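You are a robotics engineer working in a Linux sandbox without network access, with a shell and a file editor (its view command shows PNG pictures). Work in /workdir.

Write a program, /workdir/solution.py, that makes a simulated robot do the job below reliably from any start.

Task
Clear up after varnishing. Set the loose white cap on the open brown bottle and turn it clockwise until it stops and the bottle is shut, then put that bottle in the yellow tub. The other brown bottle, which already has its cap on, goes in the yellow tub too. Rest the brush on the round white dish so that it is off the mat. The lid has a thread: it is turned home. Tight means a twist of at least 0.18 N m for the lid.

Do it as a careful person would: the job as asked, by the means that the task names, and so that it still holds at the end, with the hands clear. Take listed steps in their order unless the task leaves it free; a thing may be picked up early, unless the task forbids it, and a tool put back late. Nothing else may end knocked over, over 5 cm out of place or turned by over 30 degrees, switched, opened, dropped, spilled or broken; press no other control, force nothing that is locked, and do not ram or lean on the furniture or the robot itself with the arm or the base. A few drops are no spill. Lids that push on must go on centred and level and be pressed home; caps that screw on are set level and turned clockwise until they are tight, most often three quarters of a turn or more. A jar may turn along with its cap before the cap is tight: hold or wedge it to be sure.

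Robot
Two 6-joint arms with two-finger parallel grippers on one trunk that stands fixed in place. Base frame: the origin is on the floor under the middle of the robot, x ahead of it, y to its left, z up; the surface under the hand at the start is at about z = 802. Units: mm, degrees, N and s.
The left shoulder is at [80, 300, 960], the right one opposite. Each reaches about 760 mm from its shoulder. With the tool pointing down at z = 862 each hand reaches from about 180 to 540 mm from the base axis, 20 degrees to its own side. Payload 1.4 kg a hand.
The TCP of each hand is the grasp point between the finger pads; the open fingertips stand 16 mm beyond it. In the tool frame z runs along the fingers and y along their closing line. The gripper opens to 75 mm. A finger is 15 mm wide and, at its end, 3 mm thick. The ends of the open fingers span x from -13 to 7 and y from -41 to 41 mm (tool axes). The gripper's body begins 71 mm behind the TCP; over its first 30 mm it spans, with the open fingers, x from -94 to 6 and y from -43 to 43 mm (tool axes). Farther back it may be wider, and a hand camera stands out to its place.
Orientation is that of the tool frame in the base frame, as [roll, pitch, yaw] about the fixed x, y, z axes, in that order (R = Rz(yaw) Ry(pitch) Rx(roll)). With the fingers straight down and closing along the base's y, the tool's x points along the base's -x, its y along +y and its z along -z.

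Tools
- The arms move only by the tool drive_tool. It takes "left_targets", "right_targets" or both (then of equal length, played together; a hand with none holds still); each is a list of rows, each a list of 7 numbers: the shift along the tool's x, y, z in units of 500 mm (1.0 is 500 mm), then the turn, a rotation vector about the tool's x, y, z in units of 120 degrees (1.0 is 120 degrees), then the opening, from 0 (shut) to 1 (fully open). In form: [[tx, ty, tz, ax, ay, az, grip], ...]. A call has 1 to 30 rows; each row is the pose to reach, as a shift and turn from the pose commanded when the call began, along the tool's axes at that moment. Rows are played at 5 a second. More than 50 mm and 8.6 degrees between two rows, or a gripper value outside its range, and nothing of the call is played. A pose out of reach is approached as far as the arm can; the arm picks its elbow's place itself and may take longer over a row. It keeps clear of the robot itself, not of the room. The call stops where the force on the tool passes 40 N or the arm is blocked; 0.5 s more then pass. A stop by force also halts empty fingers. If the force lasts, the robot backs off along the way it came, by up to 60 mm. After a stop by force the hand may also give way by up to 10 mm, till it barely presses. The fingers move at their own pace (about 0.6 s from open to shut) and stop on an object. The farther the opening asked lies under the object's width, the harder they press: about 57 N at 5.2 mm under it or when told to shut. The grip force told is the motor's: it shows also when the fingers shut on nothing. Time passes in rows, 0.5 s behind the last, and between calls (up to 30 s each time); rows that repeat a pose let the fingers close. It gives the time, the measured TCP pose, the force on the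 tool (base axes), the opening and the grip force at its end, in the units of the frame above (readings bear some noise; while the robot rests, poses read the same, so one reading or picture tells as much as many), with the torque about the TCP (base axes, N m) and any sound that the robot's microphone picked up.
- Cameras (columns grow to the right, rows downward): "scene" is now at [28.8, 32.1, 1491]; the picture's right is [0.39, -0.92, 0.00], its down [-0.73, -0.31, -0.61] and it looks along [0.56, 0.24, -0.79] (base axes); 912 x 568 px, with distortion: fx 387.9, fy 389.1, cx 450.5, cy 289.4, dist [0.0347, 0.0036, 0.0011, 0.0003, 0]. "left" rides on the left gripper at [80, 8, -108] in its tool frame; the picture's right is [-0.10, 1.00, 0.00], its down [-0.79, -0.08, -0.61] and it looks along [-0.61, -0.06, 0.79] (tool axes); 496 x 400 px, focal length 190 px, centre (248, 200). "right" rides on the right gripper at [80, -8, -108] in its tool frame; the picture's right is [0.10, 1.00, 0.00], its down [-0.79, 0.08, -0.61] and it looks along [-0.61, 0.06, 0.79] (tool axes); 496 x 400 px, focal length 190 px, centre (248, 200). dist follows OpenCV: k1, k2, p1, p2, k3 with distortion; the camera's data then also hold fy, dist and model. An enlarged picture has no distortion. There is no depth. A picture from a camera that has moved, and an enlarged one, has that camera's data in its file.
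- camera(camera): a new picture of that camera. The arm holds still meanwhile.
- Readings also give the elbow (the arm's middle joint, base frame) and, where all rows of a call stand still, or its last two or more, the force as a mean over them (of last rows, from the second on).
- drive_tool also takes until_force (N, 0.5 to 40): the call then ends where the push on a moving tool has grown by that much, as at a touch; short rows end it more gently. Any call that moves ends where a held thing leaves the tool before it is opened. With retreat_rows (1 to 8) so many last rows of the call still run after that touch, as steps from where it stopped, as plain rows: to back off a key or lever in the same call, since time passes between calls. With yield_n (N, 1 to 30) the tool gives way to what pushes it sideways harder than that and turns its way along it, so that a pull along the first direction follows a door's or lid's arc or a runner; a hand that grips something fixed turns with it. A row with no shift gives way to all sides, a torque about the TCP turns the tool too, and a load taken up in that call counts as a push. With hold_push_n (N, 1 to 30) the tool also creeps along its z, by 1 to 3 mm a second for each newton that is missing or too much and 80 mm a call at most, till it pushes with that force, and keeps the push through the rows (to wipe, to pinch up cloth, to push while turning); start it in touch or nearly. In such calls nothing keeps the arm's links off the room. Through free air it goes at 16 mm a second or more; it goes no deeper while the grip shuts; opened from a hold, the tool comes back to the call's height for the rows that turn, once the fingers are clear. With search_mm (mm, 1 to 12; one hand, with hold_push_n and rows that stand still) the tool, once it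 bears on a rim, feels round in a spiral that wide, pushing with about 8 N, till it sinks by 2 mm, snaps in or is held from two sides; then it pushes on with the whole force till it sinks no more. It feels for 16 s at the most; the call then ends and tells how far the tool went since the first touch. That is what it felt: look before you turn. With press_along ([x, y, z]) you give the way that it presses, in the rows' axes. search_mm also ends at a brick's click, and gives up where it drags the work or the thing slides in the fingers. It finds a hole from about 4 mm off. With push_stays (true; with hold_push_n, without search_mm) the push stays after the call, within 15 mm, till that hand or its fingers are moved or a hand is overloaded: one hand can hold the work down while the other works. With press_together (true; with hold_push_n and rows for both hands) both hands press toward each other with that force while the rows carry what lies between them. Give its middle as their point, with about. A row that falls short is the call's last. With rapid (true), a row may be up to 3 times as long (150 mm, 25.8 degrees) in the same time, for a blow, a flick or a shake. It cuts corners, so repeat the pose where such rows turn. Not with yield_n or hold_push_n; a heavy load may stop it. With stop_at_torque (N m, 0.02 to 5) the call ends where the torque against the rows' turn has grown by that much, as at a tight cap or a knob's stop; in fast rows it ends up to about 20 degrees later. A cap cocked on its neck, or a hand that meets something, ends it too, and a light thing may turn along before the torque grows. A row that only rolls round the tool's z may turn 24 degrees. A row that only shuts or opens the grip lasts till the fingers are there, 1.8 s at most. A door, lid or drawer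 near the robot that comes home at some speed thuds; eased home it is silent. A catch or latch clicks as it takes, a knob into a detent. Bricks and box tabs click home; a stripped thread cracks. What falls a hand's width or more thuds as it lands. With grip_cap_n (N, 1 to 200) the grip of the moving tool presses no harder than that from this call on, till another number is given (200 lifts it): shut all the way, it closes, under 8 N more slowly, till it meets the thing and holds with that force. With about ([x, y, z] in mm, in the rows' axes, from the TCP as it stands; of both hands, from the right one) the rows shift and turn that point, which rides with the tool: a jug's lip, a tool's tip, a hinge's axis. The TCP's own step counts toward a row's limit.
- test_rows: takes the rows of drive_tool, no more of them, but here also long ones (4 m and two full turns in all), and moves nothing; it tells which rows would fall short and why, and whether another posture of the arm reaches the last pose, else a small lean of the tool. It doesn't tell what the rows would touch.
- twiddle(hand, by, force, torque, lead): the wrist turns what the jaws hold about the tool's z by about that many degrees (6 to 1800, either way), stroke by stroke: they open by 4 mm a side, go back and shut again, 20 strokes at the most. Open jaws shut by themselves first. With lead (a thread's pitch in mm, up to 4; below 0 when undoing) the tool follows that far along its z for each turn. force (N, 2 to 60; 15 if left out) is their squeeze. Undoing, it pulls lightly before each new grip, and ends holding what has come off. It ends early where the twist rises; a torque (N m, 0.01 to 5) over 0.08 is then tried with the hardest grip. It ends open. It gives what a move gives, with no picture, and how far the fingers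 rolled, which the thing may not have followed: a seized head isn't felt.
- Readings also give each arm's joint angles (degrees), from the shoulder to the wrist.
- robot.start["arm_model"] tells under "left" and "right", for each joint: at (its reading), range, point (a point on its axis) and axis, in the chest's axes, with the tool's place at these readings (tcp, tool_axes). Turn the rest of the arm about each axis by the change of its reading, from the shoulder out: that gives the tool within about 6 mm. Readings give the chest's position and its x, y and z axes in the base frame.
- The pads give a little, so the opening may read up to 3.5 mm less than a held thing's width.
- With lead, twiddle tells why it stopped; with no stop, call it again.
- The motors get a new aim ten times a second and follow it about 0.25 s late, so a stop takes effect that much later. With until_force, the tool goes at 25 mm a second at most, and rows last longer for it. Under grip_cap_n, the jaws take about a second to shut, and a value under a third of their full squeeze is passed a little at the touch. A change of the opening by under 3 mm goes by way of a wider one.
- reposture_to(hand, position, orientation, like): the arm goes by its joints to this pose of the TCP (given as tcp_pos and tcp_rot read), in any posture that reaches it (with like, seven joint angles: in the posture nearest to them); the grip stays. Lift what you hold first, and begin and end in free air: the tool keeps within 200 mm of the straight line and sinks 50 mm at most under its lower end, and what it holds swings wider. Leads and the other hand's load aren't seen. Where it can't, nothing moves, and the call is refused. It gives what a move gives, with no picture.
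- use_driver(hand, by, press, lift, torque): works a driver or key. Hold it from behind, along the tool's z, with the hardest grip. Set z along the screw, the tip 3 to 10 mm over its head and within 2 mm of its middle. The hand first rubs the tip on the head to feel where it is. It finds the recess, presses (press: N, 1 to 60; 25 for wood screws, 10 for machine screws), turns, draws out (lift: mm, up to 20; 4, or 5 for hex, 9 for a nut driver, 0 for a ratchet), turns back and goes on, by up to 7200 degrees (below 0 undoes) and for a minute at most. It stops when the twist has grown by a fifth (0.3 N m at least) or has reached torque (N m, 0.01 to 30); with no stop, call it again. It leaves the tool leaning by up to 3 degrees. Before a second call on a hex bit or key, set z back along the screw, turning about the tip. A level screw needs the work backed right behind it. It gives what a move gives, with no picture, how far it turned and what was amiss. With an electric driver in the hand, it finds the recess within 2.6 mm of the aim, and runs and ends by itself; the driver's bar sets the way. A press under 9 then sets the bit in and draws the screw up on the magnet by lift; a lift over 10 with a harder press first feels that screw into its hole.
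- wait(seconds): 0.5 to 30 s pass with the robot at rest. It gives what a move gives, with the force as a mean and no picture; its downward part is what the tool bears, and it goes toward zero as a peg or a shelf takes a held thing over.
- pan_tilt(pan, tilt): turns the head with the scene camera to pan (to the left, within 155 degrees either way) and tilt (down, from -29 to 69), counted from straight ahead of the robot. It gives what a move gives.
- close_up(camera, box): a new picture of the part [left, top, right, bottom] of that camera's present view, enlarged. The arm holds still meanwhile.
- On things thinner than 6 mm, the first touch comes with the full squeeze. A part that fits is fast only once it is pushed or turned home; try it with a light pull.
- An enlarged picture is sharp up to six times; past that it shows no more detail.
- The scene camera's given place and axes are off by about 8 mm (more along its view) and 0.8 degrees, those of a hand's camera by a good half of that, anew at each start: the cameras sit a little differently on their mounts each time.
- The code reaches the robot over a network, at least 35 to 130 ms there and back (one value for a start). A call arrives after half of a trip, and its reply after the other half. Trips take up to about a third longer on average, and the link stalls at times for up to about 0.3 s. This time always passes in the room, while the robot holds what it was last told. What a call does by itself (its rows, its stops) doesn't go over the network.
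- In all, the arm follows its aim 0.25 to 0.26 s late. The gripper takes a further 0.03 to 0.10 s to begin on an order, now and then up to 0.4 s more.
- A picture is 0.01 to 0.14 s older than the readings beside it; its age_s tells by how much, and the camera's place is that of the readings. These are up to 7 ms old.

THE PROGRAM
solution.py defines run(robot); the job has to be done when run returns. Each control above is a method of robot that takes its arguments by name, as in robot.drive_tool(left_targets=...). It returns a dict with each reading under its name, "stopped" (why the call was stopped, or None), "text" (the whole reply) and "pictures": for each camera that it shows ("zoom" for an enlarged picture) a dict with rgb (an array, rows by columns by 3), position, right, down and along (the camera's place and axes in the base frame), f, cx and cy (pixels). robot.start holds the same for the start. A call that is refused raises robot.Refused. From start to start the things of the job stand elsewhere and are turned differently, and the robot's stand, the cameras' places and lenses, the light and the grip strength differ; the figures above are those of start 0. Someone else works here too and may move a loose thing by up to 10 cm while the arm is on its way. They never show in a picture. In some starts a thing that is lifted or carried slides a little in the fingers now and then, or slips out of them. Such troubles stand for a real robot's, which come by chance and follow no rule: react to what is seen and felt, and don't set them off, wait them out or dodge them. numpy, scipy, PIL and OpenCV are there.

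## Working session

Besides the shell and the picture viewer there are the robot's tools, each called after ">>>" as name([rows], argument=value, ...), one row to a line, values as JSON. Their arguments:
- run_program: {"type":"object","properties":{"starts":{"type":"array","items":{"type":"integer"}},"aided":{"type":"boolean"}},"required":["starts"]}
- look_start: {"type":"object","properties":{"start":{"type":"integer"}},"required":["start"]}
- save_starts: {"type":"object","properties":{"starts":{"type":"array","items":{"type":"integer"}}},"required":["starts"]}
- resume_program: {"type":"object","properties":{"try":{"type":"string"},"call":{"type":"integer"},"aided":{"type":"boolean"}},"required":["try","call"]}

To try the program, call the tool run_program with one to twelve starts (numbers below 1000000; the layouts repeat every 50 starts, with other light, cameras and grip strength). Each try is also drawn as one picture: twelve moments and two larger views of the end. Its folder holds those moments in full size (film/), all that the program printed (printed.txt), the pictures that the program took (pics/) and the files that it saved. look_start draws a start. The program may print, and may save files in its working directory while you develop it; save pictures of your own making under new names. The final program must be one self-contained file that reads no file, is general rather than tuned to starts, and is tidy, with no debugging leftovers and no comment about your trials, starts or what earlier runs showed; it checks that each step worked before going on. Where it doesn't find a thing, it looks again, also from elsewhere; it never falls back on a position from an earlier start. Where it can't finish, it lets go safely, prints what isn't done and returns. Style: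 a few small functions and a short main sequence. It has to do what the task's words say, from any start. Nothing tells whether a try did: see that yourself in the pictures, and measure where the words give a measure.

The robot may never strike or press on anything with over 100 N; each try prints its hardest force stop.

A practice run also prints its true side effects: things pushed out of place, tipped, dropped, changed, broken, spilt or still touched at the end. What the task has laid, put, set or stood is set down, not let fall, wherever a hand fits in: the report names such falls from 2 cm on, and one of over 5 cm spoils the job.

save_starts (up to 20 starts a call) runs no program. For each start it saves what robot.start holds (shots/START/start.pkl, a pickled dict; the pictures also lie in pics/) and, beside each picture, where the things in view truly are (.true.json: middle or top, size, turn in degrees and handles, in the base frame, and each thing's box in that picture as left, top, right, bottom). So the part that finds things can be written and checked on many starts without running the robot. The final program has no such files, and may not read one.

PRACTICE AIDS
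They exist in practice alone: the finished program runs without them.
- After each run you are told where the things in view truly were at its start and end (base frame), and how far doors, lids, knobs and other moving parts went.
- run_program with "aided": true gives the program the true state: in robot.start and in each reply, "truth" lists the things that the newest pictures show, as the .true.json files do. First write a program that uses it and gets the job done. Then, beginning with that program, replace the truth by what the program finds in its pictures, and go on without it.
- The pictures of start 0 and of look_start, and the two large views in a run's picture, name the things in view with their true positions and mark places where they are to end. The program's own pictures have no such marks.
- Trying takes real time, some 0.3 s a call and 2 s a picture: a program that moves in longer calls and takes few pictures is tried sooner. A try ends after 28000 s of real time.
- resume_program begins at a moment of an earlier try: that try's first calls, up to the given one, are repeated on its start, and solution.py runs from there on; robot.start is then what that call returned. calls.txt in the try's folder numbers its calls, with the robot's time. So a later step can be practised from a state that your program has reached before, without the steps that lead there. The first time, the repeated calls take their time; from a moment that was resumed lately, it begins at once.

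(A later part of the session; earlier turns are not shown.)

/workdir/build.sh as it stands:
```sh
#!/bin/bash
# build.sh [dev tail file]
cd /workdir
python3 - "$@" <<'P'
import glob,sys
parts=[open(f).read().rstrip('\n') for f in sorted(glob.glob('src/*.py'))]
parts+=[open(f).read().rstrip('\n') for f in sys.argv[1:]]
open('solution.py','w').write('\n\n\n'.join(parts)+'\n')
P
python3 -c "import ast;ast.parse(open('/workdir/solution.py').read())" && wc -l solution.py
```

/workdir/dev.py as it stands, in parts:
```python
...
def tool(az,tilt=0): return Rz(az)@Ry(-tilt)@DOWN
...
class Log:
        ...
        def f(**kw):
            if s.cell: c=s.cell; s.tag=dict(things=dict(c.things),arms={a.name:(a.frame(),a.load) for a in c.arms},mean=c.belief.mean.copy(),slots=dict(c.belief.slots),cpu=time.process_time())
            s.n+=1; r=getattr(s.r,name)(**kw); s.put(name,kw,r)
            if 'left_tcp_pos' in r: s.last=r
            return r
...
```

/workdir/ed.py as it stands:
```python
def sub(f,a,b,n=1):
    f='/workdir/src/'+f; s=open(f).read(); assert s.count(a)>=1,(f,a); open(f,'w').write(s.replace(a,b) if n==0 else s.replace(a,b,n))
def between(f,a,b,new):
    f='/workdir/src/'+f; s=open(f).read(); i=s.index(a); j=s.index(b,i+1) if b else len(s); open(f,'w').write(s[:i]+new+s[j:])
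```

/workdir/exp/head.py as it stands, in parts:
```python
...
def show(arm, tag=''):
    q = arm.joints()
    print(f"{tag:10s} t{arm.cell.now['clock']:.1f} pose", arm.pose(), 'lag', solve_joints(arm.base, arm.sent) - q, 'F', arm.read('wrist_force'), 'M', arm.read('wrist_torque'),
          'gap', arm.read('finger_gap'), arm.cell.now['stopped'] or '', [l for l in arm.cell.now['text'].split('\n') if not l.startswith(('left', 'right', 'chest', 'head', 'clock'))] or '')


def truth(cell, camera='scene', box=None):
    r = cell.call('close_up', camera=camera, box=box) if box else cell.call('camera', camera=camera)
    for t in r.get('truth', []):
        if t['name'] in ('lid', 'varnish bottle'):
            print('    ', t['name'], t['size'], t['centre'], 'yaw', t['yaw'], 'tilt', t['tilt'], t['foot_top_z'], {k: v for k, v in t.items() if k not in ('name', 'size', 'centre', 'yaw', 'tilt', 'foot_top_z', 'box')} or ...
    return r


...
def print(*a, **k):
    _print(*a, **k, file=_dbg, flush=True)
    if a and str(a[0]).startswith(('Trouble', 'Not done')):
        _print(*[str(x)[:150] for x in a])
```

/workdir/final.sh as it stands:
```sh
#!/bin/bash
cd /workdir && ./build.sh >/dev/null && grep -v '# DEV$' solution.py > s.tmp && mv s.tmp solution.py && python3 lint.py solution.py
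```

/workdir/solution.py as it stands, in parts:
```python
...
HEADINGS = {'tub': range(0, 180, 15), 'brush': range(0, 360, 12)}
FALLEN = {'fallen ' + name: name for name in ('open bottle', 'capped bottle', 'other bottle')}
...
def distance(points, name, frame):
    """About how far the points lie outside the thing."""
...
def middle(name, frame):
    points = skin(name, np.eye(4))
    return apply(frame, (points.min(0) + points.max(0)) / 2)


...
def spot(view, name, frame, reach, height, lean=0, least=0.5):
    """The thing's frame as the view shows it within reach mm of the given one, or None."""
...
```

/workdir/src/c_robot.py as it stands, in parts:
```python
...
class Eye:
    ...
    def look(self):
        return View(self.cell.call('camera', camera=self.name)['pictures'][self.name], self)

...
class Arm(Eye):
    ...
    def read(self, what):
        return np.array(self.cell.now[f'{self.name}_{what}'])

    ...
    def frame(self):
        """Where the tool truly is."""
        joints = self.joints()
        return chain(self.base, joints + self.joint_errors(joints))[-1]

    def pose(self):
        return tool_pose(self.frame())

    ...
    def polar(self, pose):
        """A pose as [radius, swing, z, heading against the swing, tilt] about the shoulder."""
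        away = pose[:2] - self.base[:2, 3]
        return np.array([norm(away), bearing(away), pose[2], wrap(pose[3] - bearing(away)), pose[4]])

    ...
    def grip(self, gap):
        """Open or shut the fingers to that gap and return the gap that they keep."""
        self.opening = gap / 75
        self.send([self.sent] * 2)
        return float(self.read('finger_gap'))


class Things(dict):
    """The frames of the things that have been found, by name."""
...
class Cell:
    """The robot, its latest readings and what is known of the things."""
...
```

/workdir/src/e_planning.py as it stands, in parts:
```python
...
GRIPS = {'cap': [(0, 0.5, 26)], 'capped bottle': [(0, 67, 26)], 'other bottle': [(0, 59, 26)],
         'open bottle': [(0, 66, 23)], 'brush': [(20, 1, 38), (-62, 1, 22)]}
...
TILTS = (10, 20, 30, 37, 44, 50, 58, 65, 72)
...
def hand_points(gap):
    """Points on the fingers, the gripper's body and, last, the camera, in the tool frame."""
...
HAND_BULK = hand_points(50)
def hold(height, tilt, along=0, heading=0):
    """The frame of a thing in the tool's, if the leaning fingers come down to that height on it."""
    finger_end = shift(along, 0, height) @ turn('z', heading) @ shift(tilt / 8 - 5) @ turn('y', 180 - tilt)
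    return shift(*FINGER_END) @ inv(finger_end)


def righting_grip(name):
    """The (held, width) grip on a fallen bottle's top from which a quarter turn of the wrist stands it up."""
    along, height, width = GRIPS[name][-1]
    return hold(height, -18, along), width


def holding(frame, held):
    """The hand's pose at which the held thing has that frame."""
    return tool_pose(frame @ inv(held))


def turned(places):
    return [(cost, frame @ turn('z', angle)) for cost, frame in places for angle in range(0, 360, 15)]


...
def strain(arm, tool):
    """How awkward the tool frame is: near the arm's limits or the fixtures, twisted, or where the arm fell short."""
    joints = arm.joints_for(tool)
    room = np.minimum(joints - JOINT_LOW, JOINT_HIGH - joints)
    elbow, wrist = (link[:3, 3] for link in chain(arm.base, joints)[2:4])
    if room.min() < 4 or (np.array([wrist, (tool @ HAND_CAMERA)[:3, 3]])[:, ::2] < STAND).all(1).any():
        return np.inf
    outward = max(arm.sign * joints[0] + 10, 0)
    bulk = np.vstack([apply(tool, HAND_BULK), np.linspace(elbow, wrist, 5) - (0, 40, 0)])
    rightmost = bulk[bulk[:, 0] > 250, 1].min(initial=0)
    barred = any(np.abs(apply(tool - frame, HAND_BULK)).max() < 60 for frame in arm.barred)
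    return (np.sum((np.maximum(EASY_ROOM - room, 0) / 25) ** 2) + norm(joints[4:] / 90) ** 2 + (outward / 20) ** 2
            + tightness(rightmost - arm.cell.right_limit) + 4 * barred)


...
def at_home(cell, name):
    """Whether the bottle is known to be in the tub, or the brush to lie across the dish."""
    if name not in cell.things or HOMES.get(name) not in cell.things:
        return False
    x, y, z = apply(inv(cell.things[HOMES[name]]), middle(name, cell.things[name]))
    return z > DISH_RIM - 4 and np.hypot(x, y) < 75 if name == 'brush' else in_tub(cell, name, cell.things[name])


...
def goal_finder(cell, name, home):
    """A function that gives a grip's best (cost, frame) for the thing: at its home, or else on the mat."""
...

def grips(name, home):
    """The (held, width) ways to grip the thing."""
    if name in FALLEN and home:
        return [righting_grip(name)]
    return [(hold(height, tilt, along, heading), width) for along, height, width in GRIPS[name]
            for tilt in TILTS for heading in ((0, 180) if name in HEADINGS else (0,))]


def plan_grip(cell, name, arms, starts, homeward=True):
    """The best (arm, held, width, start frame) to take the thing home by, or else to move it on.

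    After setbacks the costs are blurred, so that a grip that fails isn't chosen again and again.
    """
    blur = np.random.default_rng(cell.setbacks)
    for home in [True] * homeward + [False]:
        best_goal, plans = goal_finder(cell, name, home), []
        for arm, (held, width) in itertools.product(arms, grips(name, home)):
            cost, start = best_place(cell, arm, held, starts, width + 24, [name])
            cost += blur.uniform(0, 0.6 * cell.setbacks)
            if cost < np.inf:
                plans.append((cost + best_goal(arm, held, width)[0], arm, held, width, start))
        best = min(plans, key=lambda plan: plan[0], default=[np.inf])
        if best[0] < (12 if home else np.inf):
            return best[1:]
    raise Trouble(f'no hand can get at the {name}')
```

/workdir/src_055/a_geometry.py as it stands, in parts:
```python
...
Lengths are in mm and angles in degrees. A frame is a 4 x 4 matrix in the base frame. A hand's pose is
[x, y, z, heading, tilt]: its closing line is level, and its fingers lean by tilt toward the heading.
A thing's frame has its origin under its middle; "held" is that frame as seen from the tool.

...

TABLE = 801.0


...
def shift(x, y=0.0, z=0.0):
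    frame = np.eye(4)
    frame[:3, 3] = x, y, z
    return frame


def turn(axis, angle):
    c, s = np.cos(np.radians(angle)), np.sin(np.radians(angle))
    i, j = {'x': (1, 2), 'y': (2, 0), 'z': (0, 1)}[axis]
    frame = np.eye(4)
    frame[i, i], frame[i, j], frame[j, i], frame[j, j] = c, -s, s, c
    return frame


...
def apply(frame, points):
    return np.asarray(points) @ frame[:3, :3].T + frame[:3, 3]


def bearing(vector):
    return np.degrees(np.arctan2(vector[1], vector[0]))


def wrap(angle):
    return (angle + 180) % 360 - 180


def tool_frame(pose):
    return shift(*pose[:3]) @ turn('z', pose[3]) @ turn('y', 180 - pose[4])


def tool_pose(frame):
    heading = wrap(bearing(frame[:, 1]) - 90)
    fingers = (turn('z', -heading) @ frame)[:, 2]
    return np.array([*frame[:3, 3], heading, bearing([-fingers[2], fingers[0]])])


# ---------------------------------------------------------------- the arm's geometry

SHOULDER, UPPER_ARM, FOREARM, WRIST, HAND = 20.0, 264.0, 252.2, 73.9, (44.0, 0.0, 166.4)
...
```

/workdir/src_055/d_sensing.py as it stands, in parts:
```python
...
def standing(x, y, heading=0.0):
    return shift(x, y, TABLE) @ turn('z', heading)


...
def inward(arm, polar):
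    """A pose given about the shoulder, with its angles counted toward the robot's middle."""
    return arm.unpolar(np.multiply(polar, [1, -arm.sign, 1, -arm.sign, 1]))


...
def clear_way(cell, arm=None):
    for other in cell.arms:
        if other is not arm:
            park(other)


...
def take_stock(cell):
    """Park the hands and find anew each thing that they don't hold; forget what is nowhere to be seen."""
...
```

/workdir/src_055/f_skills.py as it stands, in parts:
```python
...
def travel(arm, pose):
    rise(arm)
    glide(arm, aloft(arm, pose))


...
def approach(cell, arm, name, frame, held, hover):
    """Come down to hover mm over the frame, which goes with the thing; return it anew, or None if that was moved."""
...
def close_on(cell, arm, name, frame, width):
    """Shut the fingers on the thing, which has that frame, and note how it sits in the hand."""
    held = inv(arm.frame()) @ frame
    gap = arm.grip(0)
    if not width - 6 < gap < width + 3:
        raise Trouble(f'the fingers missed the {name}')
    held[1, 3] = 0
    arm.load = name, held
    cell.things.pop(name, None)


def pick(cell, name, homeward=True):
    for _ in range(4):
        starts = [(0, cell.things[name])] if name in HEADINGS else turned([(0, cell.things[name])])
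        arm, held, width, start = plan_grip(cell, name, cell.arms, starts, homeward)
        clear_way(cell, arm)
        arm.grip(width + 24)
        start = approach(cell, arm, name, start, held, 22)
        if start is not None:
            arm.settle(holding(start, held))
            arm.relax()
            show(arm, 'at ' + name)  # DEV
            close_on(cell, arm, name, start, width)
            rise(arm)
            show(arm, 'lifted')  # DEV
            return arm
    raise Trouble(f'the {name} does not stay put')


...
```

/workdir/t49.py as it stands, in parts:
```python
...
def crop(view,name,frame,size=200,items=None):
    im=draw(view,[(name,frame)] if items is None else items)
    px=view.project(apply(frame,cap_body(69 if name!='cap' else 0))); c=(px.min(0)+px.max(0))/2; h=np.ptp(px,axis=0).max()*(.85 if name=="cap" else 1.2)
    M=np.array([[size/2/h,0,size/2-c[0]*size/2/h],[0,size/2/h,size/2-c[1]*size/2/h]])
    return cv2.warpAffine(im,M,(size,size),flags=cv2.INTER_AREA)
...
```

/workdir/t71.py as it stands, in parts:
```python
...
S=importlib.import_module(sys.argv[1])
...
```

```bash
cd /workdir && python3 - <<'E'
from PIL import Image
W=Image.new('RGB',(1490,800))
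for k,p in enumerate(['057_start96/pics/066_right','057_start96/pics/070_right','057_start96/pics/102_right','057_start49/pics/062_right','057_start49/pics/066_right']):
    W.paste(Image.open('runs/'+p+'.png').convert('RGB'),(k%3*497,k//3*400))
W.paste(Image.open('runs/057_start49/pics/077_scene.png').convert('RGB').crop((380,110,690,360)).resize((496,400)),(994,400))
W.save('/tmp/v96.png')
E
grep -n "pose\b.*\[4\]\|polar\|inward\|tool_pose\|def up\|0, 0\])" src/*.py | cut -c1-170
```

```text
src/a_geometry.py:70:    return shift(*pose[:3]) @ turn('z', pose[3]) @ turn('y', 180 - pose[4])
src/a_geometry.py:73:def tool_pose(frame):
src/c_robot.py:106:        return tool_pose(self.frame())
src/c_robot.py:117:    def polar(self, pose):
src/c_robot.py:120:        return np.array([norm(away), bearing(away), pose[2], wrap(pose[3] - bearing(away)), pose[4]])
src/c_robot.py:122:    def unpolar(self, polar):
src/c_robot.py:123:        place = apply(self.base @ turn('z', polar[1]), [polar[0], 0, 0])
src/c_robot.py:124:        return np.array([*place[:2], polar[2], polar[1] + polar[3], polar[4]])
src/c_robot.py:168:        corners = [self.polar(np.asarray(pose, float)) for pose in (self.pose(), *poses)]
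src/c_robot.py:169:        way = [self.unpolar(p) for a, b in zip(corners, corners[1:]) for p in np.linspace(a, b, 13)[1:]]
src/c_robot.py:200:        joints[1] += np.degrees(depth / (self.polar(self.pose())[0] - SHOULDER)) + FRICTION[1]
src/d_sensing.py:154:def inward(arm, polar):
src/d_sensing.py:156:    return arm.unpolar(np.multiply(polar, [1, -arm.sign, 1, -arm.sign, 1]))
src/d_sensing.py:160:    """Move through the air; from the shoulder and back, swing inward to pass the fixtures beside the mat."""
src/d_sensing.py:161:    ends = [arm.polar(arm.pose()), arm.polar(pose)]
src/d_sensing.py:163:    lane = [arm.unpolar([end[0], swing, *end[2:]]) for end in ends]
src/d_sensing.py:168:    return arm.unpolar((180, swing, 1010, 0, 25))
src/d_sensing.py:186:    for polar in WALL_VIEWS:
src/d_sensing.py:187:        glide(arm, inward(arm, polar))
src/d_sensing.py:191:    for polar in MAT_VIEWS:
src/d_sensing.py:192:        glide(arm, inward(arm, polar))
src/d_sensing.py:203:        arm.go(tucked(arm, arm.polar(arm.pose())[1]))
src/d_sensing.py:227:        for polar in MAT_VIEWS:
src/d_sensing.py:228:            glide(arm, inward(arm, polar))
src/e_planning.py:47:    return tool_pose(frame @ inv(held))
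src/e_planning.py:89:    ahead = [(cost, frame) for cost, frame in places if abs(arm.polar(holding(frame, held))[3]) < 115]
src/f_skills.py:8:def up(pose, height):
src/f_skills.py:9:    return pose + np.array([0, 0, height, 0, 0])
src/f_skills.py:154:        if arm.pose()[4] < 0:
src/f_skills.py:291:        pose = inward(arm, (radius, swing, TABLE + 88, 0, 0))
src/f_skills.py:353:    if arm.load is None or arm.pose()[4] < 5:
src/f_skills.py:360:    helper.go(tool_pose(helper.frame() @ shift(0, 0, -55)), step=25)
src/g_main.py:25:        if arm.load[0] == 'capped bottle' and arm.pose()[4] > 78:
src/g_main.py:31:    if arm.pose()[4] > 78:
src/g_main.py:32:        arm.go(tool_pose(arm.frame() @ shift(0, 0, -55)), step=25)
src/g_main.py:38:    for arm in sorted(cell.arms, key=lambda arm: -arm.pose()[4]):
```

View /tmp/v96.png

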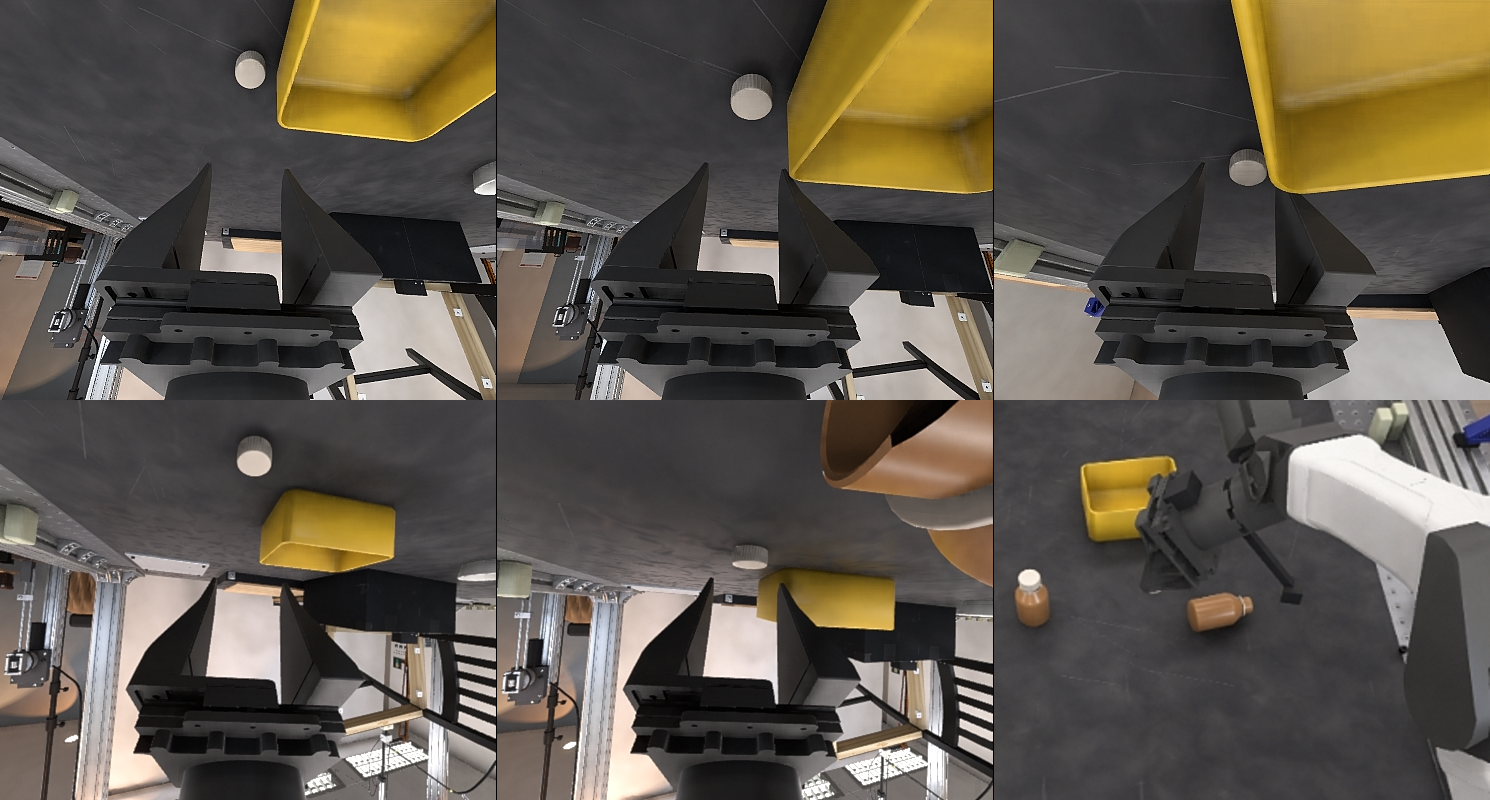

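```bash
cd /workdir && python3 - <<'E'
from ed import *
sub('a_geometry.py',"""[x, y, z, heading, tilt]: its closing line is level, and its fingers lean by tilt toward the heading.
""","""[x, y, z, heading, tilt, roll]: its fingers lean by tilt toward the heading, and its closing line is level unless rolled.
""")
between('a_geometry.py','def tool_frame(pose):',"# ---------------------------------------------------------------- the arm's geometry",'''def tool_frame(pose):
    return shift(*pose[:3]) @ turn('z', pose[3]) @ turn('x', pose[5]) @ turn('y', 180 - pose[4])


def tool_pose(frame):
    """The pose nearest to the frame that has a closing line either level or rolled by ROLL."""
    heading, roll = wrap(bearing(frame[:, 1]) - 90), ROLL * round(np.degrees(np.arcsin(frame[2, 1])) / ROLL)
    fingers = (turn('x', -roll) @ turn('z', -heading) @ frame)[:, 2]
    return np.array([*frame[:3, 3], heading, bearing([-fingers[2], fingers[0]]), roll])


''')
sub('a_geometry.py',"TABLE = 801.0\n","TABLE, ROLL = 801.0, 22\n")
sub('c_robot.py',"[radius, swing, z, heading against the swing, tilt]","[radius, swing, z, heading against the swing, tilt, roll]")
sub('c_robot.py',"wrap(pose[3] - bearing(away)), pose[4]])","wrap(pose[3] - bearing(away)), *pose[4:]])")
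sub('c_robot.py',"polar[1] + polar[3], polar[4]])","polar[1] + polar[3], *polar[4:]])")
sub('d_sensing.py',"np.multiply(polar, [1, -arm.sign, 1, -arm.sign, 1])","np.multiply([*polar, 0], [1, -arm.sign, 1, -arm.sign, 1, 1])")
sub('d_sensing.py','"""A pose given about the shoulder,','"""An unrolled pose given about the shoulder,')
sub('d_sensing.py',"(180, swing, 1010, 0, 25)","(180, swing, 1010, 0, 25, 0)")
sub('f_skills.py',"np.array([0, 0, height, 0, 0])","np.array([0, 0, height, 0, 0, 0])")
sub('e_planning.py',"+ 4 * barred)","+ 4 * barred + 8 * abs(tool[2, 1]))")
between('e_planning.py','def grips(name, home):','def plan_grip','''def grips(name, home):
    """The (held, width) ways to grip the thing; a hand rolled round a fallen bottle's body reaches farther across."""
    if name in FALLEN and home:
        return [righting_grip(name)]
    leans = list(itertools.product(TILTS, (0, 180) if name in HEADINGS else (0,)))
    rolls = [shift(0, 0, 20) @ turn('x', roll) @ shift(0, 0, -20) for roll in (-ROLL, ROLL) if name in FALLEN]
    return ([(hold(height, tilt, along, way), width) for along, height, width in GRIPS[name] for tilt, way in leans]
            + [(hold(14, tilt, -14, way) @ roll, 40) for tilt, way in leans for roll in rolls])


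''')
sub('f_skills.py',"    held[1, 3] = 0\n","    held[1, 3] -= middle(name, held)[1]\n")
between('f_skills.py','def pick(cell, name, homeward=True):','        start = approach(cell, arm, name, start','''def neighbours_stay(cell, name, tool):
    """Whether the head still sees in their places those things that could have been moved into the tool's way."""
    view, points = cell.head.look(), apply(tool, HAND_BULK)
    return all(spot(view, other, frame, 5, 0.3, least=0.3) is not None for other, frame in cell.things.items()
               if other != name and not at_home(cell, other) and distance(points, other, frame).min() < 105)


def pick(cell, name, homeward=True):
    for attempt in range(5):
        starts = [(0, cell.things[name])] if name in HEADINGS else turned([(0, cell.things[name])])
        arm, held, width, start = plan_grip(cell, name, cell.arms, starts, homeward)
        clear_way(cell, arm)
        arm.grip(width + 24)
        travel(arm, holding(start, held))
        if attempt == 0 and not neighbours_stay(cell, name, start @ inv(held)):
            take_stock(cell)
            continue
''')
E
./final.sh && cp solution.py cand3.py && sed -n '/^def pick/,/^def bring/p' solution.py && cat > t73.py <<'E'
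import sys
sys.argv=['',sys.argv[1],'5','0']
exec(open('t71.py').read().split("seed,n=")[0])
name='fallen open bottle'
for (x,y) in ((564,-159),(600,-100),(620,0),(660,-200),(300,0),(290,-200)):
  res=[]
  for h in range(-76,284,45):
    c=S.Cell(R); c.things=S.Things({'tub':S.standing(772,-48,-82),'other bottle':S.standing(589,110),'dish':S.standing(775,359),'brush':S.standing(538,283,-121),'cap':S.standing(400,60),name:S.standing(x,y,h)})
    c.ground=[f[:2,3].copy() for f in c.things.values()]+list(S.NEAR_GROUND); c.right_limit=-450
    s=''
    for k in range(3):
        try: arm,held,width,start=S.plan_grip(c,name,c.arms,[(0,c.things[name])])
        except S.Trouble: s+='X'; break
        p=S.holding(start,held); s+='U' if p[4]<0 else ('r' if len(p)>5 and p[5] else 'm')
        if p[4]<0: break
        if len(p)>5 and p[5]:
            assert np.allclose(S.tool_frame(p),start@np.linalg.inv(held),atol=1e-6)
            low=S.apply(S.tool_frame(p),S.hand_points(64))[:,2].min()-S.TABLE; s+=f'({low:.0f})'
        c.things.pop(name); c.things[name]=S.goal_finder(c,name,False)(arm,held,width)[1]
    res.append(s)
  print(x,y,res,flush=True)
E
export OMP_NUM_THREADS=1 OPENBLAS_NUM_THREADS=1; (timeout 170 python3 t73.py cand > /tmp/s0.txt 2>&1 & timeout 170 python3 t73.py cand3 > /tmp/s1.txt 2>&1; wait); cat /tmp/s0.txt; echo; cat /tmp/s1.txt
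```

```text
1556 lines; 165 functions; longest (29, 'find_edges')
long 4 121 [x, y, z, heading, tilt, roll]: its fingers lean by tilt tow
unused top []
def pick(cell, name, homeward=True):
    for attempt in range(5):
        starts = [(0, cell.things[name])] if name in HEADINGS else turned([(0, cell.things[name])])
        arm, held, width, start = plan_grip(cell, name, cell.arms, starts, homeward)
        clear_way(cell, arm)
        arm.grip(width + 24)
        travel(arm, holding(start, held))
        if attempt == 0 and not neighbours_stay(cell, name, start @ inv(held)):
            take_stock(cell)
            continue
        start = approach(cell, arm, name, start, held, 22)
        if start is not None:
            arm.settle(holding(start, held))
            arm.relax()
            close_on(cell, arm, name, start, width)
            rise(arm)
            return arm
    raise Trouble(f'the {name} does not stay put')


def bring(cell, arm):
564 -159 ['X', 'mU', 'mU', 'mU', 'X', 'mU', 'mU', 'mU']
600 -100 ['X', 'mU', 'mU', 'mU', 'X', 'mU', 'mU', 'mU']
620 0 ['X', 'mU', 'mU', 'mU', 'X', 'mU', 'mU', 'mU']
660 -200 ['X', 'mU', 'mU', 'mU', 'X', 'mU', 'mU', 'mU']
300 0 ['mU', 'U', 'U', 'U', 'mU', 'U', 'U', 'U']
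290 -200 ['U', 'U', 'U', 'U', 'U', 'mU', 'mU', 'mU']

564 -159 ['r(1)U', 'mU', 'mU', 'mU', 'r(1)U', 'mU', 'mU', 'mU']
600 -100 ['r(1)U', 'mU', 'mU', 'mU', 'r(1)U', 'mU', 'mU', 'mU']
620 0 ['r(1)U', 'mU', 'mU', 'mU', 'X', 'mU', 'mU', 'mU']
660 -200 ['X', 'mU', 'mU', 'mU', 'X', 'mU', 'mU', 'mU']
300 0 ['mU', 'U', 'U', 'U', 'mU', 'U', 'U', 'U']
```

```bash
cd /workdir && python3 - <<'E'
from ed import *
sub('a_geometry.py',"""[x, y, z, heading, tilt, roll]: its fingers lean by tilt toward the heading, and its closing line is level unless rolled.
""","""[x, y, z, heading, tilt, roll]: its fingers lean by tilt toward the heading and by roll (mostly 0) to the side.
""")
E
cat > exp/e_stand.py <<'E'
_see_to = see_to
def see_to(cell, name):
    if name not in FALLEN:
        print('things', {n: f[:3, 3] for n, f in cell.things.items()})
        raise SystemExit
    _see_to(cell, name)
_close_on = close_on
def close_on(cell, arm, name, frame, width):
    show(arm, 'before'); truth(cell, arm.name)
    try:
        _close_on(cell, arm, name, frame, width)
    finally:
        show(arm, 'after'); truth(cell, arm.name)
_run = run
def run(robot):
    try:
        _run(robot)
    except SystemExit:
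        pass
E
./build.sh exp/head.py exp/e_stand.py
```

```text
1653 solution.py
```

>>> resume_program(try="057_start49", call=84, aided=true)

```text
start 49: the program ran to its end; ended at 324 s after 108 calls; force stops 0; side effects: none; picture: runs/058_start49/film.png
truly, at the start (base frame, mm): varnish bottle middle [554.0, -59.0, 839.0], turned -10.0 degrees; yellow parts tub middle [772.0, -48.0, 829.0], turned -82.0 degrees; varnish bottle middle [589.0, 80.0, 835.0], turned -90.0 degrees; glue brush middle [538.0, 283.0, 808.0], turned -121.0 degrees; glue dish middle [775.0, 359.0, 816.0], turned -153.0 degrees; lid middle [589.0, 80.0, 867.0], turned -90.0 degrees; lid middle [709.0, -160.0, 807.0], turned -90.0 degrees; taped riser block middle [652.0, 662.0, 881.0], turned -90.0 degrees
truly, at the end (base frame, mm): varnish bottle middle [418.0, -89.0, 839.0], turned 57.0 degrees; yellow parts tub middle [772.0, -48.0, 829.0], turned -82.0 degrees; varnish bottle middle [589.0, 80.0, 835.0], turned -90.0 degrees; glue brush middle [538.0, 283.0, 808.0], turned -121.0 degrees; glue dish middle [775.0, 359.0, 816.0], turned -153.0 degrees; long spacer block middle [620.0, -436.0, 825.0], turned -90.0 degrees
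```

```bash
cd /workdir && ./final.sh && md5sum solution.py && cp solution.py cand4.py && cut -c1-200 runs/058_start49/dbg.txt | tail -32
```

```text
1556 lines; 165 functions; longest (29, 'find_edges')
unused top []
12264710ffe73622e62b2491f37c0559  solution.py
      right fallen open bottle credit 0.2 score 1.14 z -0.4 [ 416.6 -129.8]
   low: right sees fallen open bottle at [ 416.53 -129.73  795.69] was [ 415.75 -129.59  795.62]
   settled 0 [-0.57  0.29  1.17  0.12  0.07  0.  ]
at fallen open bottle t293.5 pose [ 433.31 -159.27  819.53  -59.32  -18.08    0.  ] lag [-0.02 -0.14  0.08 -0.17  0.01  0.05] F [-0.4 -0.6 -0.1] M [-0.02 -0.04 -0.03] gap 46.7  
before     t293.5 pose [ 433.31 -159.27  819.53  -59.32  -18.08    0.  ] lag [-0.02 -0.14  0.08 -0.17  0.01  0.05] F [-0.4 -0.6 -0.1] M [-0.02 -0.04 -0.03] gap 46.7  
     varnish bottle [40.0, 40.0, 76.0] [417.0, -127.0, 821.0] yaw 30.0 tilt 90 [796.0, 847.0] 
     varnish bottle [40.0, 40.0, 68.0] [589.0, 80.0, 835.0] yaw -90.0 tilt 0 [801.0, 869.0] 
     lid [26.0, 26.0, 11.0] [419.0, 116.0, 807.0] yaw -60.0 tilt 0 [801.0, 812.0] 
     lid [26.0, 26.0, 11.0] [589.0, 80.0, 867.0] yaw -90.0 tilt 0 [862.0, 873.0] 
after      t294.8 pose [ 433.02 -159.27  819.53  -59.42  -18.08    0.  ] lag [-0.02 -0.04 -0.11 -0.05  0.02 -0.05] F [-3.   0.1  0.1] M [ 0.01 -0.03 -0.06] gap 18.2  
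     varnish bottle [40.0, 40.0, 76.0] [416.0, -127.0, 821.0] yaw 29.0 tilt 91 [796.0, 847.0] 
     varnish bottle [40.0, 40.0, 68.0] [589.0, 80.0, 835.0] yaw -90.0 tilt 0 [801.0, 869.0] 
     lid [26.0, 26.0, 11.0] [419.0, 116.0, 807.0] yaw -60.0 tilt 0 [801.0, 812.0] 
     lid [26.0, 26.0, 11.0] [589.0, 80.0, 867.0] yaw -90.0 tilt 0 [862.0, 873.0] 
lifted     t297.6 pose [ 432.3  -159.01  920.92  -59.35  -18.09    0.  ] lag [-0.11 -0.78 -0.6   0.4  -0.11 -0.04] F [-0.5 -0.3 -2.3] M [-0.02 -0.05  0.01] gap 18.2  
   settled 1 [ 0.88 -0.21  0.28 -0.03  0.27  0.  ]
set        t312.5 pose [417.34 -88.42 877.81 -14.22  72.44   0.  ] lag [-0.11  1.21  0.23  1.26 -0.57  0.47] F [-1.7  1.4  4.1] M [-0.06  0.12  0.07] gap 18.2  
      scene tub credit 0.2 score 1.03 z 1.8 [772.41 -43.98]
   stock tub moved 0.6 [771.92 -43.62 800.99]
      scene dish credit 0.2 score 1.14 z -0.6 [774.57 365.  ]
   stock dish moved 0.0 [774.54 365.14 801.  ]
      scene other bottle credit 0.2 score 1.11 z -11.2 [589.06  83.09]
   stock other bottle moved 0.0 [589.23  83.02 800.96]
      scene brush credit 0.2 score 0.98 z -9.3 [537.66 289.47]
   stock brush moved 1.4 [538.4  290.25 801.04]
      scene open bottle credit 0.2 score 1.06 z 9.7 [419.64 -88.07]
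   stock open bottle moved 3.3 [419.01 -87.87 801.01]
      scene cap credit 0.2 score 1.17 z -0.2 [418.09 118.22]
   stock cap moved 0.0 [418.16 118.33 801.  ]
   unseen []
STATE stock1 after call 108
things {'tub': array([771.92, -43.62, 800.99]), 'other bottle': array([589.23,  83.02, 800.96]), 'dish': array([774.54, 365.14, 801.  ]), 'brush': array([538.4 , 290.25, 801.04]), 'cap': array([418.16
```

>>> run_program(starts=[146,199,197,225,226,227,228,251,280,239,254,244])

```text
start 146: the program ran to its end; ended at 419 s after 263 calls; force stops 0; side effects: none; picture: runs/059_start146/film.png
truly, at the start (base frame, mm): varnish bottle middle [410.0, -87.0, 839.0], turned 167.0 degrees; yellow parts tub middle [606.0, -80.0, 829.0], turned -91.0 degrees; varnish bottle middle [460.0, 10.0, 835.0], turned -90.0 degrees; glue brush middle [433.0, 237.0, 808.0], turned 77.0 degrees; glue dish middle [673.0, 166.0, 816.0], turned -129.0 degrees; lid middle [580.0, -230.0, 807.0], turned -90.0 degrees; lid middle [460.0, 10.0, 867.0], turned -90.0 degrees; taped riser block middle [652.0, 462.0, 881.0], turned -90.0 degrees; short stop block middle [635.0, 538.0, 980.0], turned -110.0 degrees; long spacer block middle [620.0, -636.0, 825.0], turned -90.0 degrees
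truly, at the end (base frame, mm): varnish bottle middle [584.0, -51.0, 843.0], turned 158.0 degrees; yellow parts tub middle [606.0, -80.0, 829.0], turned -91.0 degrees; varnish bottle middle [617.0, -116.0, 839.0], turned -107.0 degrees; glue brush middle [661.0, 168.0, 835.0], turned -16.0 degrees; glue dish middle [673.0, 166.0, 816.0], turned -129.0 degrees; lid middle [617.0, -116.0, 871.0], turned -107.0 degrees; lid middle [584.0, -51.0, 879.0], turned 66.0 degrees

start 199: the program ran to its end; ended at 648 s after 406 calls; force stops 0; side effects: none; picture: runs/059_start199/film.png
truly, at the start (base frame, mm): varnish bottle middle [554.0, -59.0, 839.0], turned -10.0 degrees; yellow parts tub middle [772.0, -48.0, 829.0], turned -82.0 degrees; varnish bottle middle [589.0, 80.0, 835.0], turned -90.0 degrees; glue brush middle [538.0, 283.0, 808.0], turned -121.0 degrees; glue dish middle [775.0, 359.0, 816.0], turned -153.0 degrees; lid middle [589.0, 80.0, 867.0], turned -90.0 degrees; lid middle [709.0, -160.0, 807.0], turned -90.0 degrees; taped riser block middle [652.0, 662.0, 881.0], turned -90.0 degrees
truly, at the end (base frame, mm): varnish bottle middle [731.0, -84.0, 843.0], turned -81.0 degrees; yellow parts tub middle [751.0, -50.0, 829.0], turned -87.0 degrees; varnish bottle middle [723.0, -16.0, 839.0], turned -105.0 degrees; glue brush middle [761.0, 361.0, 835.0], turned -1.0 degrees; glue dish middle [775.0, 359.0, 816.0], turned -153.0 degrees; long spacer block middle [620.0, -436.0, 825.0], turned -90.0 degrees
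Trouble: the open bottle is not to be found

start 197: the program ran to its end; ended at 447 s after 279 calls; force stops 0; side effects: none; picture: runs/059_start197/film.png
truly, at the start (base frame, mm): varnish bottle middle [495.0, -150.0, 839.0], turned 2.0 degrees; yellow parts tub middle [526.0, -12.0, 829.0], turned -97.0 degrees; varnish bottle middle [295.0, -20.0, 835.0], turned -90.0 degrees; glue brush middle [342.0, 135.0, 808.0], turned 13.0 degrees; glue dish middle [526.0, 160.0, 816.0], turned -134.0 degrees; lid middle [415.0, -260.0, 807.0], turned -90.0 degrees; lid middle [295.0, -20.0, 867.0], turned -90.0 degrees; long spacer block middle [570.0, -536.0, 825.0], turned -90.0 degrees; taped riser block middle [602.0, 562.0, 881.0], turned -90.0 degrees; short stop block middle [585.0, 638.0, 980.0], turned -110.0 degrees
truly, at the end (base frame, mm): varnish bottle middle [530.0, -48.0, 843.0], turned 25.0 degrees; yellow parts tub middle [526.0, -12.0, 829.0], turned -97.0 degrees; varnish bottle middle [508.0, 31.0, 839.0], turned -51.0 degrees; glue brush middle [516.0, 164.0, 835.0], turned -14.0 degrees; glue dish middle [526.0, 160.0, 816.0], turned -134.0 degrees; lid middle [530.0, -48.0, 879.0], turned 83.0 degrees; long spacer block middle [570.0, -536.0, 825.0], turned -90.0 degrees; lid middle [508.0, 31.0, 871.0], turned -51.0 degrees; short stop block middle [585.0, 638.0, 980.0], turned -110.0 degrees

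start 225: the program ran to its end; ended at 404 s after 253 calls; force stops 0; side effects: none; picture: runs/059_start225/film.png
truly, at the start (base frame, mm): varnish bottle middle [427.0, -125.0, 839.0], turned -57.0 degrees; yellow parts tub middle [736.0, -61.0, 829.0], turned 102.0 degrees; varnish bottle middle [468.0, -20.0, 835.0], turned -90.0 degrees; glue brush middle [508.0, 100.0, 808.0], turned -90.0 degrees; glue dish middle [521.0, 302.0, 816.0], turned -79.0 degrees; lid middle [588.0, -260.0, 807.0], turned -90.0 degrees; long spacer block middle [520.0, -536.0, 825.0], turned -90.0 degrees; lid middle [468.0, -20.0, 867.0], turned -90.0 degrees; taped riser block middle [552.0, 562.0, 881.0], turned -90.0 degrees
truly, at the end (base frame, mm): varnish bottle middle [724.0, -96.0, 843.0], turned -80.0 degrees; yellow parts tub middle [736.0, -61.0, 829.0], turned 102.0 degrees; varnish bottle middle [706.0, -35.0, 839.0], turned -78.0 degrees; glue brush middle [511.0, 301.0, 835.0], turned 17.0 degrees; glue dish middle [521.0, 302.0, 816.0], turned -79.0 degrees; short stop block middle [535.0, 638.0, 980.0], turned -110.0 degrees; long spacer block middle [520.0, -536.0, 825.0], turned -90.0 degrees; taped riser block middle [552.0, 562.0, 881.0], turned -90.0 degrees

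start 226: the program ran to its end; ended at 443 s after 281 calls; force stops 0; side effects: none; picture: runs/059_start226/film.png
truly, at the start (base frame, mm): varnish bottle middle [519.0, -297.0, 839.0], turned 36.0 degrees; yellow parts tub middle [683.0, -225.0, 829.0], turned -30.0 degrees; varnish bottle middle [460.0, -158.0, 835.0], turned -90.0 degrees; glue brush middle [492.0, -10.0, 808.0], turned 94.0 degrees; glue dish middle [570.0, 72.0, 816.0], turned -90.0 degrees; long spacer block middle [620.0, -486.0, 825.0], turned -90.0 degrees; lid middle [580.0, -398.0, 807.0], turned -90.0 degrees; taped riser block middle [652.0, 612.0, 881.0], turned -90.0 degrees
truly, at the end (base frame, mm): varnish bottle middle [655.0, -198.0, 843.0], turned 65.0 degrees; yellow parts tub middle [683.0, -225.0, 829.0], turned -30.0 degrees; varnish bottle middle [699.0, -257.0, 839.0], turned -31.0 degrees; glue brush middle [558.0, 66.0, 835.0], turned 31.0 degrees; glue dish middle [570.0, 72.0, 816.0], turned -90.0 degrees; lid middle [655.0, -198.0, 879.0], turned 45.0 degrees

start 227: the program ran to its end; ended at 420 s after 277 calls; force stops 0; side effects: none; picture: runs/059_start227/film.png
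truly, at the start (base frame, mm): varnish bottle middle [337.0, -92.0, 839.0], turned -131.0 degrees; yellow parts tub middle [597.0, -12.0, 829.0], turned 132.0 degrees; varnish bottle middle [410.0, 74.0, 835.0], turned -90.0 degrees; glue brush middle [349.0, 285.0, 808.0], turned 111.0 degrees; glue dish middle [578.0, 242.0, 816.0], turned 171.0 degrees; lid middle [530.0, -166.0, 807.0], turned -90.0 degrees; lid middle [410.0, 74.0, 867.0], turned -90.0 degrees; long spacer block middle [570.0, -486.0, 825.0], turned -90.0 degrees; taped riser block middle [602.0, 612.0, 881.0], turned -90.0 degrees; short stop block middle [585.0, 688.0, 980.0], turned -110.0 degrees
truly, at the end (base frame, mm): varnish bottle middle [601.0, -50.0, 843.0], turned -141.0 degrees; yellow parts tub middle [597.0, -12.0, 829.0], turned 132.0 degrees; varnish bottle middle [581.0, 24.0, 839.0], turned -122.0 degrees; glue brush middle [591.0, 243.0, 835.0], turned 179.0 degrees; glue dish middle [578.0, 242.0, 816.0], turned 171.0 degrees; long spacer block middle [570.0, -486.0, 825.0], turned -90.0 degrees

start 228: the program ran to its end; ended at 452 s after 288 calls; force stops 0; side effects: none; picture: runs/059_start228/film.png
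truly, at the start (base frame, mm): varnish bottle middle [421.0, -222.0, 839.0], turned 3.0 degrees; yellow parts tub middle [650.0, -90.0, 829.0], turned 136.0 degrees; varnish bottle middle [410.0, -58.0, 835.0], turned -90.0 degrees; glue brush middle [467.0, 114.0, 808.0], turned -137.0 degrees; glue dish middle [636.0, 123.0, 816.0], turned -38.0 degrees; lid middle [530.0, -298.0, 807.0], turned -90.0 degrees; lid middle [410.0, -58.0, 867.0], turned -90.0 degrees; long spacer block middle [570.0, -536.0, 825.0], turned -90.0 degrees; taped riser block middle [602.0, 562.0, 881.0], turned -90.0 degrees
truly, at the end (base frame, mm): varnish bottle middle [630.0, -61.0, 843.0], turned 18.0 degrees; yellow parts tub middle [650.0, -90.0, 829.0], turned 136.0 degrees; varnish bottle middle [662.0, -126.0, 839.0], turned -148.0 degrees; glue brush middle [644.0, 122.0, 836.0], turned 164.0 degrees; glue dish middle [636.0, 123.0, 816.0], turned -38.0 degrees; long spacer block middle [570.0, -536.0, 825.0], turned -90.0 degrees
Trouble: the left arm did not get there: stopped in row 10 (left hand): the held thing left the tool; the commanded pose is now the measured one

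start 251: the program ran to its end; ended at 518 s after 311 calls; force stops 0; side effects: none; picture: runs/059_start251/film.png
truly, at the start (base frame, mm): varnish bottle middle [527.0, -55.0, 839.0], turned 125.0 degrees; yellow parts tub middle [789.0, 136.0, 829.0], turned -114.0 degrees; varnish bottle middle [550.0, 30.0, 835.0], turned -90.0 degrees; glue brush middle [476.0, 218.0, 808.0], turned 56.0 degrees; glue dish middle [681.0, 307.0, 816.0], turned 152.0 degrees; lid middle [670.0, -210.0, 807.0], turned -90.0 degrees; lid middle [550.0, 30.0, 867.0], turned -90.0 degrees; taped riser block middle [652.0, 612.0, 881.0], turned -90.0 degrees
truly, at the end (base frame, mm): varnish bottle middle [744.0, 119.0, 843.0], turned 102.0 degrees; yellow parts tub middle [774.0, 141.0, 829.0], turned -120.0 degrees; varnish bottle middle [772.0, 176.0, 839.0], turned -76.0 degrees; glue brush middle [666.0, 303.0, 835.0], turned 15.0 degrees; glue dish middle [681.0, 307.0, 816.0], turned 151.0 degrees

start 280: the program ran to its end; ended at 466 s after 276 calls; force stops 0; side effects: none; picture: runs/059_start280/film.png
truly, at the start (base frame, mm): varnish bottle middle [408.0, -218.0, 839.0], turned 68.0 degrees; yellow parts tub middle [564.0, -94.0, 829.0], turned -147.0 degrees; varnish bottle middle [410.0, -77.0, 835.0], turned -90.0 degrees; glue brush middle [437.0, 165.0, 808.0], turned 47.0 degrees; glue dish middle [610.0, 224.0, 816.0], turned 8.0 degrees; lid middle [530.0, -317.0, 807.0], turned -90.0 degrees; lid middle [410.0, -77.0, 867.0], turned -90.0 degrees; long spacer block middle [570.0, -486.0, 825.0], turned -90.0 degrees; taped riser block middle [602.0, 612.0, 881.0], turned -90.0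 degrees; short stop block middle [585.0, 688.0, 980.0], turned -110.0 degrees
truly, at the end (base frame, mm): varnish bottle middle [537.0, -126.0, 843.0], turned 75.0 degrees; yellow parts tub middle [564.0, -94.0, 829.0], turned -147.0 degrees; varnish bottle middle [578.0, -63.0, 839.0], turned -87.0 degrees; glue brush middle [597.0, 225.0, 835.0], turned 0.0 degrees; glue dish middle [610.0, 224.0, 816.0], turned 7.0 degrees; lid middle [537.0, -126.0, 879.0], turned 67.0 degrees; long spacer block middle [570.0, -486.0, 825.0], turned -90.0 degrees; lid middle [578.0, -63.0, 871.0], turned -87.0 degrees

start 239: the program ran to its end; ended at 450 s after 292 calls; force stops 0; side effects: none; picture: runs/059_start239/film.png
truly, at the start (base frame, mm): varnish bottle middle [587.0, -280.0, 839.0], turned -90.0 degrees; yellow parts tub middle [799.0, -123.0, 829.0], turned -24.0 degrees; varnish bottle middle [527.0, -120.0, 835.0], turned -90.0 degrees; glue brush middle [434.0, 32.0, 808.0], turned 158.0 degrees; glue dish middle [616.0, 236.0, 816.0], turned -127.0 degrees; lid middle [527.0, -120.0, 867.0], turned -90.0 degrees; lid middle [647.0, -360.0, 807.0], turned -90.0 degrees; taped riser block middle [552.0, 462.0, 881.0], turned -90.0 degrees; short stop block middle [535.0, 538.0, 980.0], turned -110.0 degrees
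truly, at the end (base frame, mm): varnish bottle middle [755.0, -94.0, 843.0], turned -74.0 degrees; yellow parts tub middle [780.0, -122.0, 829.0], turned -25.0 degrees; varnish bottle middle [786.0, -151.0, 839.0], turned -56.0 degrees; glue brush middle [620.0, 238.0, 836.0], turned -179.0 degrees; glue dish middle [616.0, 236.0, 816.0], turned -127.0 degrees; short stop block middle [535.0, 538.0, 980.0], turned -110.0 degrees; taped riser block middle [552.0, 462.0, 881.0], turned -90.0 degrees

start 254: the program ran to its end; ended at 414 s after 252 calls; force stops 0; side effects: none; picture: runs/059_start254/film.png
truly, at the start (base frame, mm): varnish bottle middle [450.0, 44.0, 839.0], turned 18.0 degrees; yellow parts tub middle [588.0, 73.0, 829.0], turned 171.0 degrees; varnish bottle middle [410.0, 116.0, 835.0], turned -90.0 degrees; glue brush middle [342.0, 218.0, 808.0], turned -97.0 degrees; glue dish middle [660.0, 297.0, 816.0], turned 70.0 degrees; lid middle [410.0, 116.0, 867.0], turned -90.0 degrees; lid middle [530.0, -124.0, 807.0], turned -90.0 degrees; long spacer block middle [570.0, -486.0, 825.0], turned -90.0 degrees; taped riser block middle [602.0, 612.0, 881.0], turned -90.0 degrees
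truly, at the end (base frame, mm): varnish bottle middle [547.0, 60.0, 843.0], turned 10.0 degrees; yellow parts tub middle [588.0, 73.0, 829.0], turned 171.0 degrees; varnish bottle middle [620.0, 88.0, 839.0], turned -68.0 degrees; glue brush middle [651.0, 299.0, 836.0], turned 0.0 degrees; glue dish middle [660.0, 297.0, 816.0], turned 70.0 degrees; long spacer block middle [570.0, -486.0, 825.0], turned -90.0 degrees

start 244: the program ran to its end; ended at 466 s after 291 calls; force stops 0; side effects: none; picture: runs/059_start244/film.png
truly, at the start (base frame, mm): varnish bottle middle [485.0, -354.0, 839.0], turned 71.0 degrees; yellow parts tub middle [625.0, -138.0, 829.0], turned -33.0 degrees; varnish bottle middle [460.0, -219.0, 835.0], turned -90.0 degrees; glue brush middle [379.0, -87.0, 808.0], turned 72.0 degrees; glue dish middle [570.0, 11.0, 816.0], turned -90.0 degrees; taped riser block middle [652.0, 562.0, 881.0], turned -90.0 degrees; lid middle [580.0, -459.0, 807.0], turned -90.0 degrees; long spacer block middle [620.0, -536.0, 825.0], turned -90.0 degrees; short stop block middle [635.0, 638.0, 980.0], turned -110.0 degrees; lid middle [460.0, -219.0, 867.0], turned -90.0 degrees
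truly, at the end (base frame, mm): varnish bottle middle [604.0, -199.0, 843.0], turned 100.0 degrees; yellow parts tub middle [627.0, -227.0, 829.0], turned -36.0 degrees; varnish bottle middle [637.0, -258.0, 839.0], turned -36.0 degrees; glue brush middle [572.0, 10.0, 836.0], turned 151.0 degrees; glue dish middle [570.0, 11.0, 816.0], turned -90.0 degrees; lid middle [604.0, -199.0, 880.0], turned 108.0 degrees; lid middle [637.0, -258.0, 871.0], turned -36.0 degrees
```

```bash
cd /workdir && md5sum solution.py cand4.py runs/059_start199/solution.py
```

```text
12264710ffe73622e62b2491f37c0559  solution.py
12264710ffe73622e62b2491f37c0559  cand4.py
12264710ffe73622e62b2491f37c0559  runs/059_start199/solution.py
```

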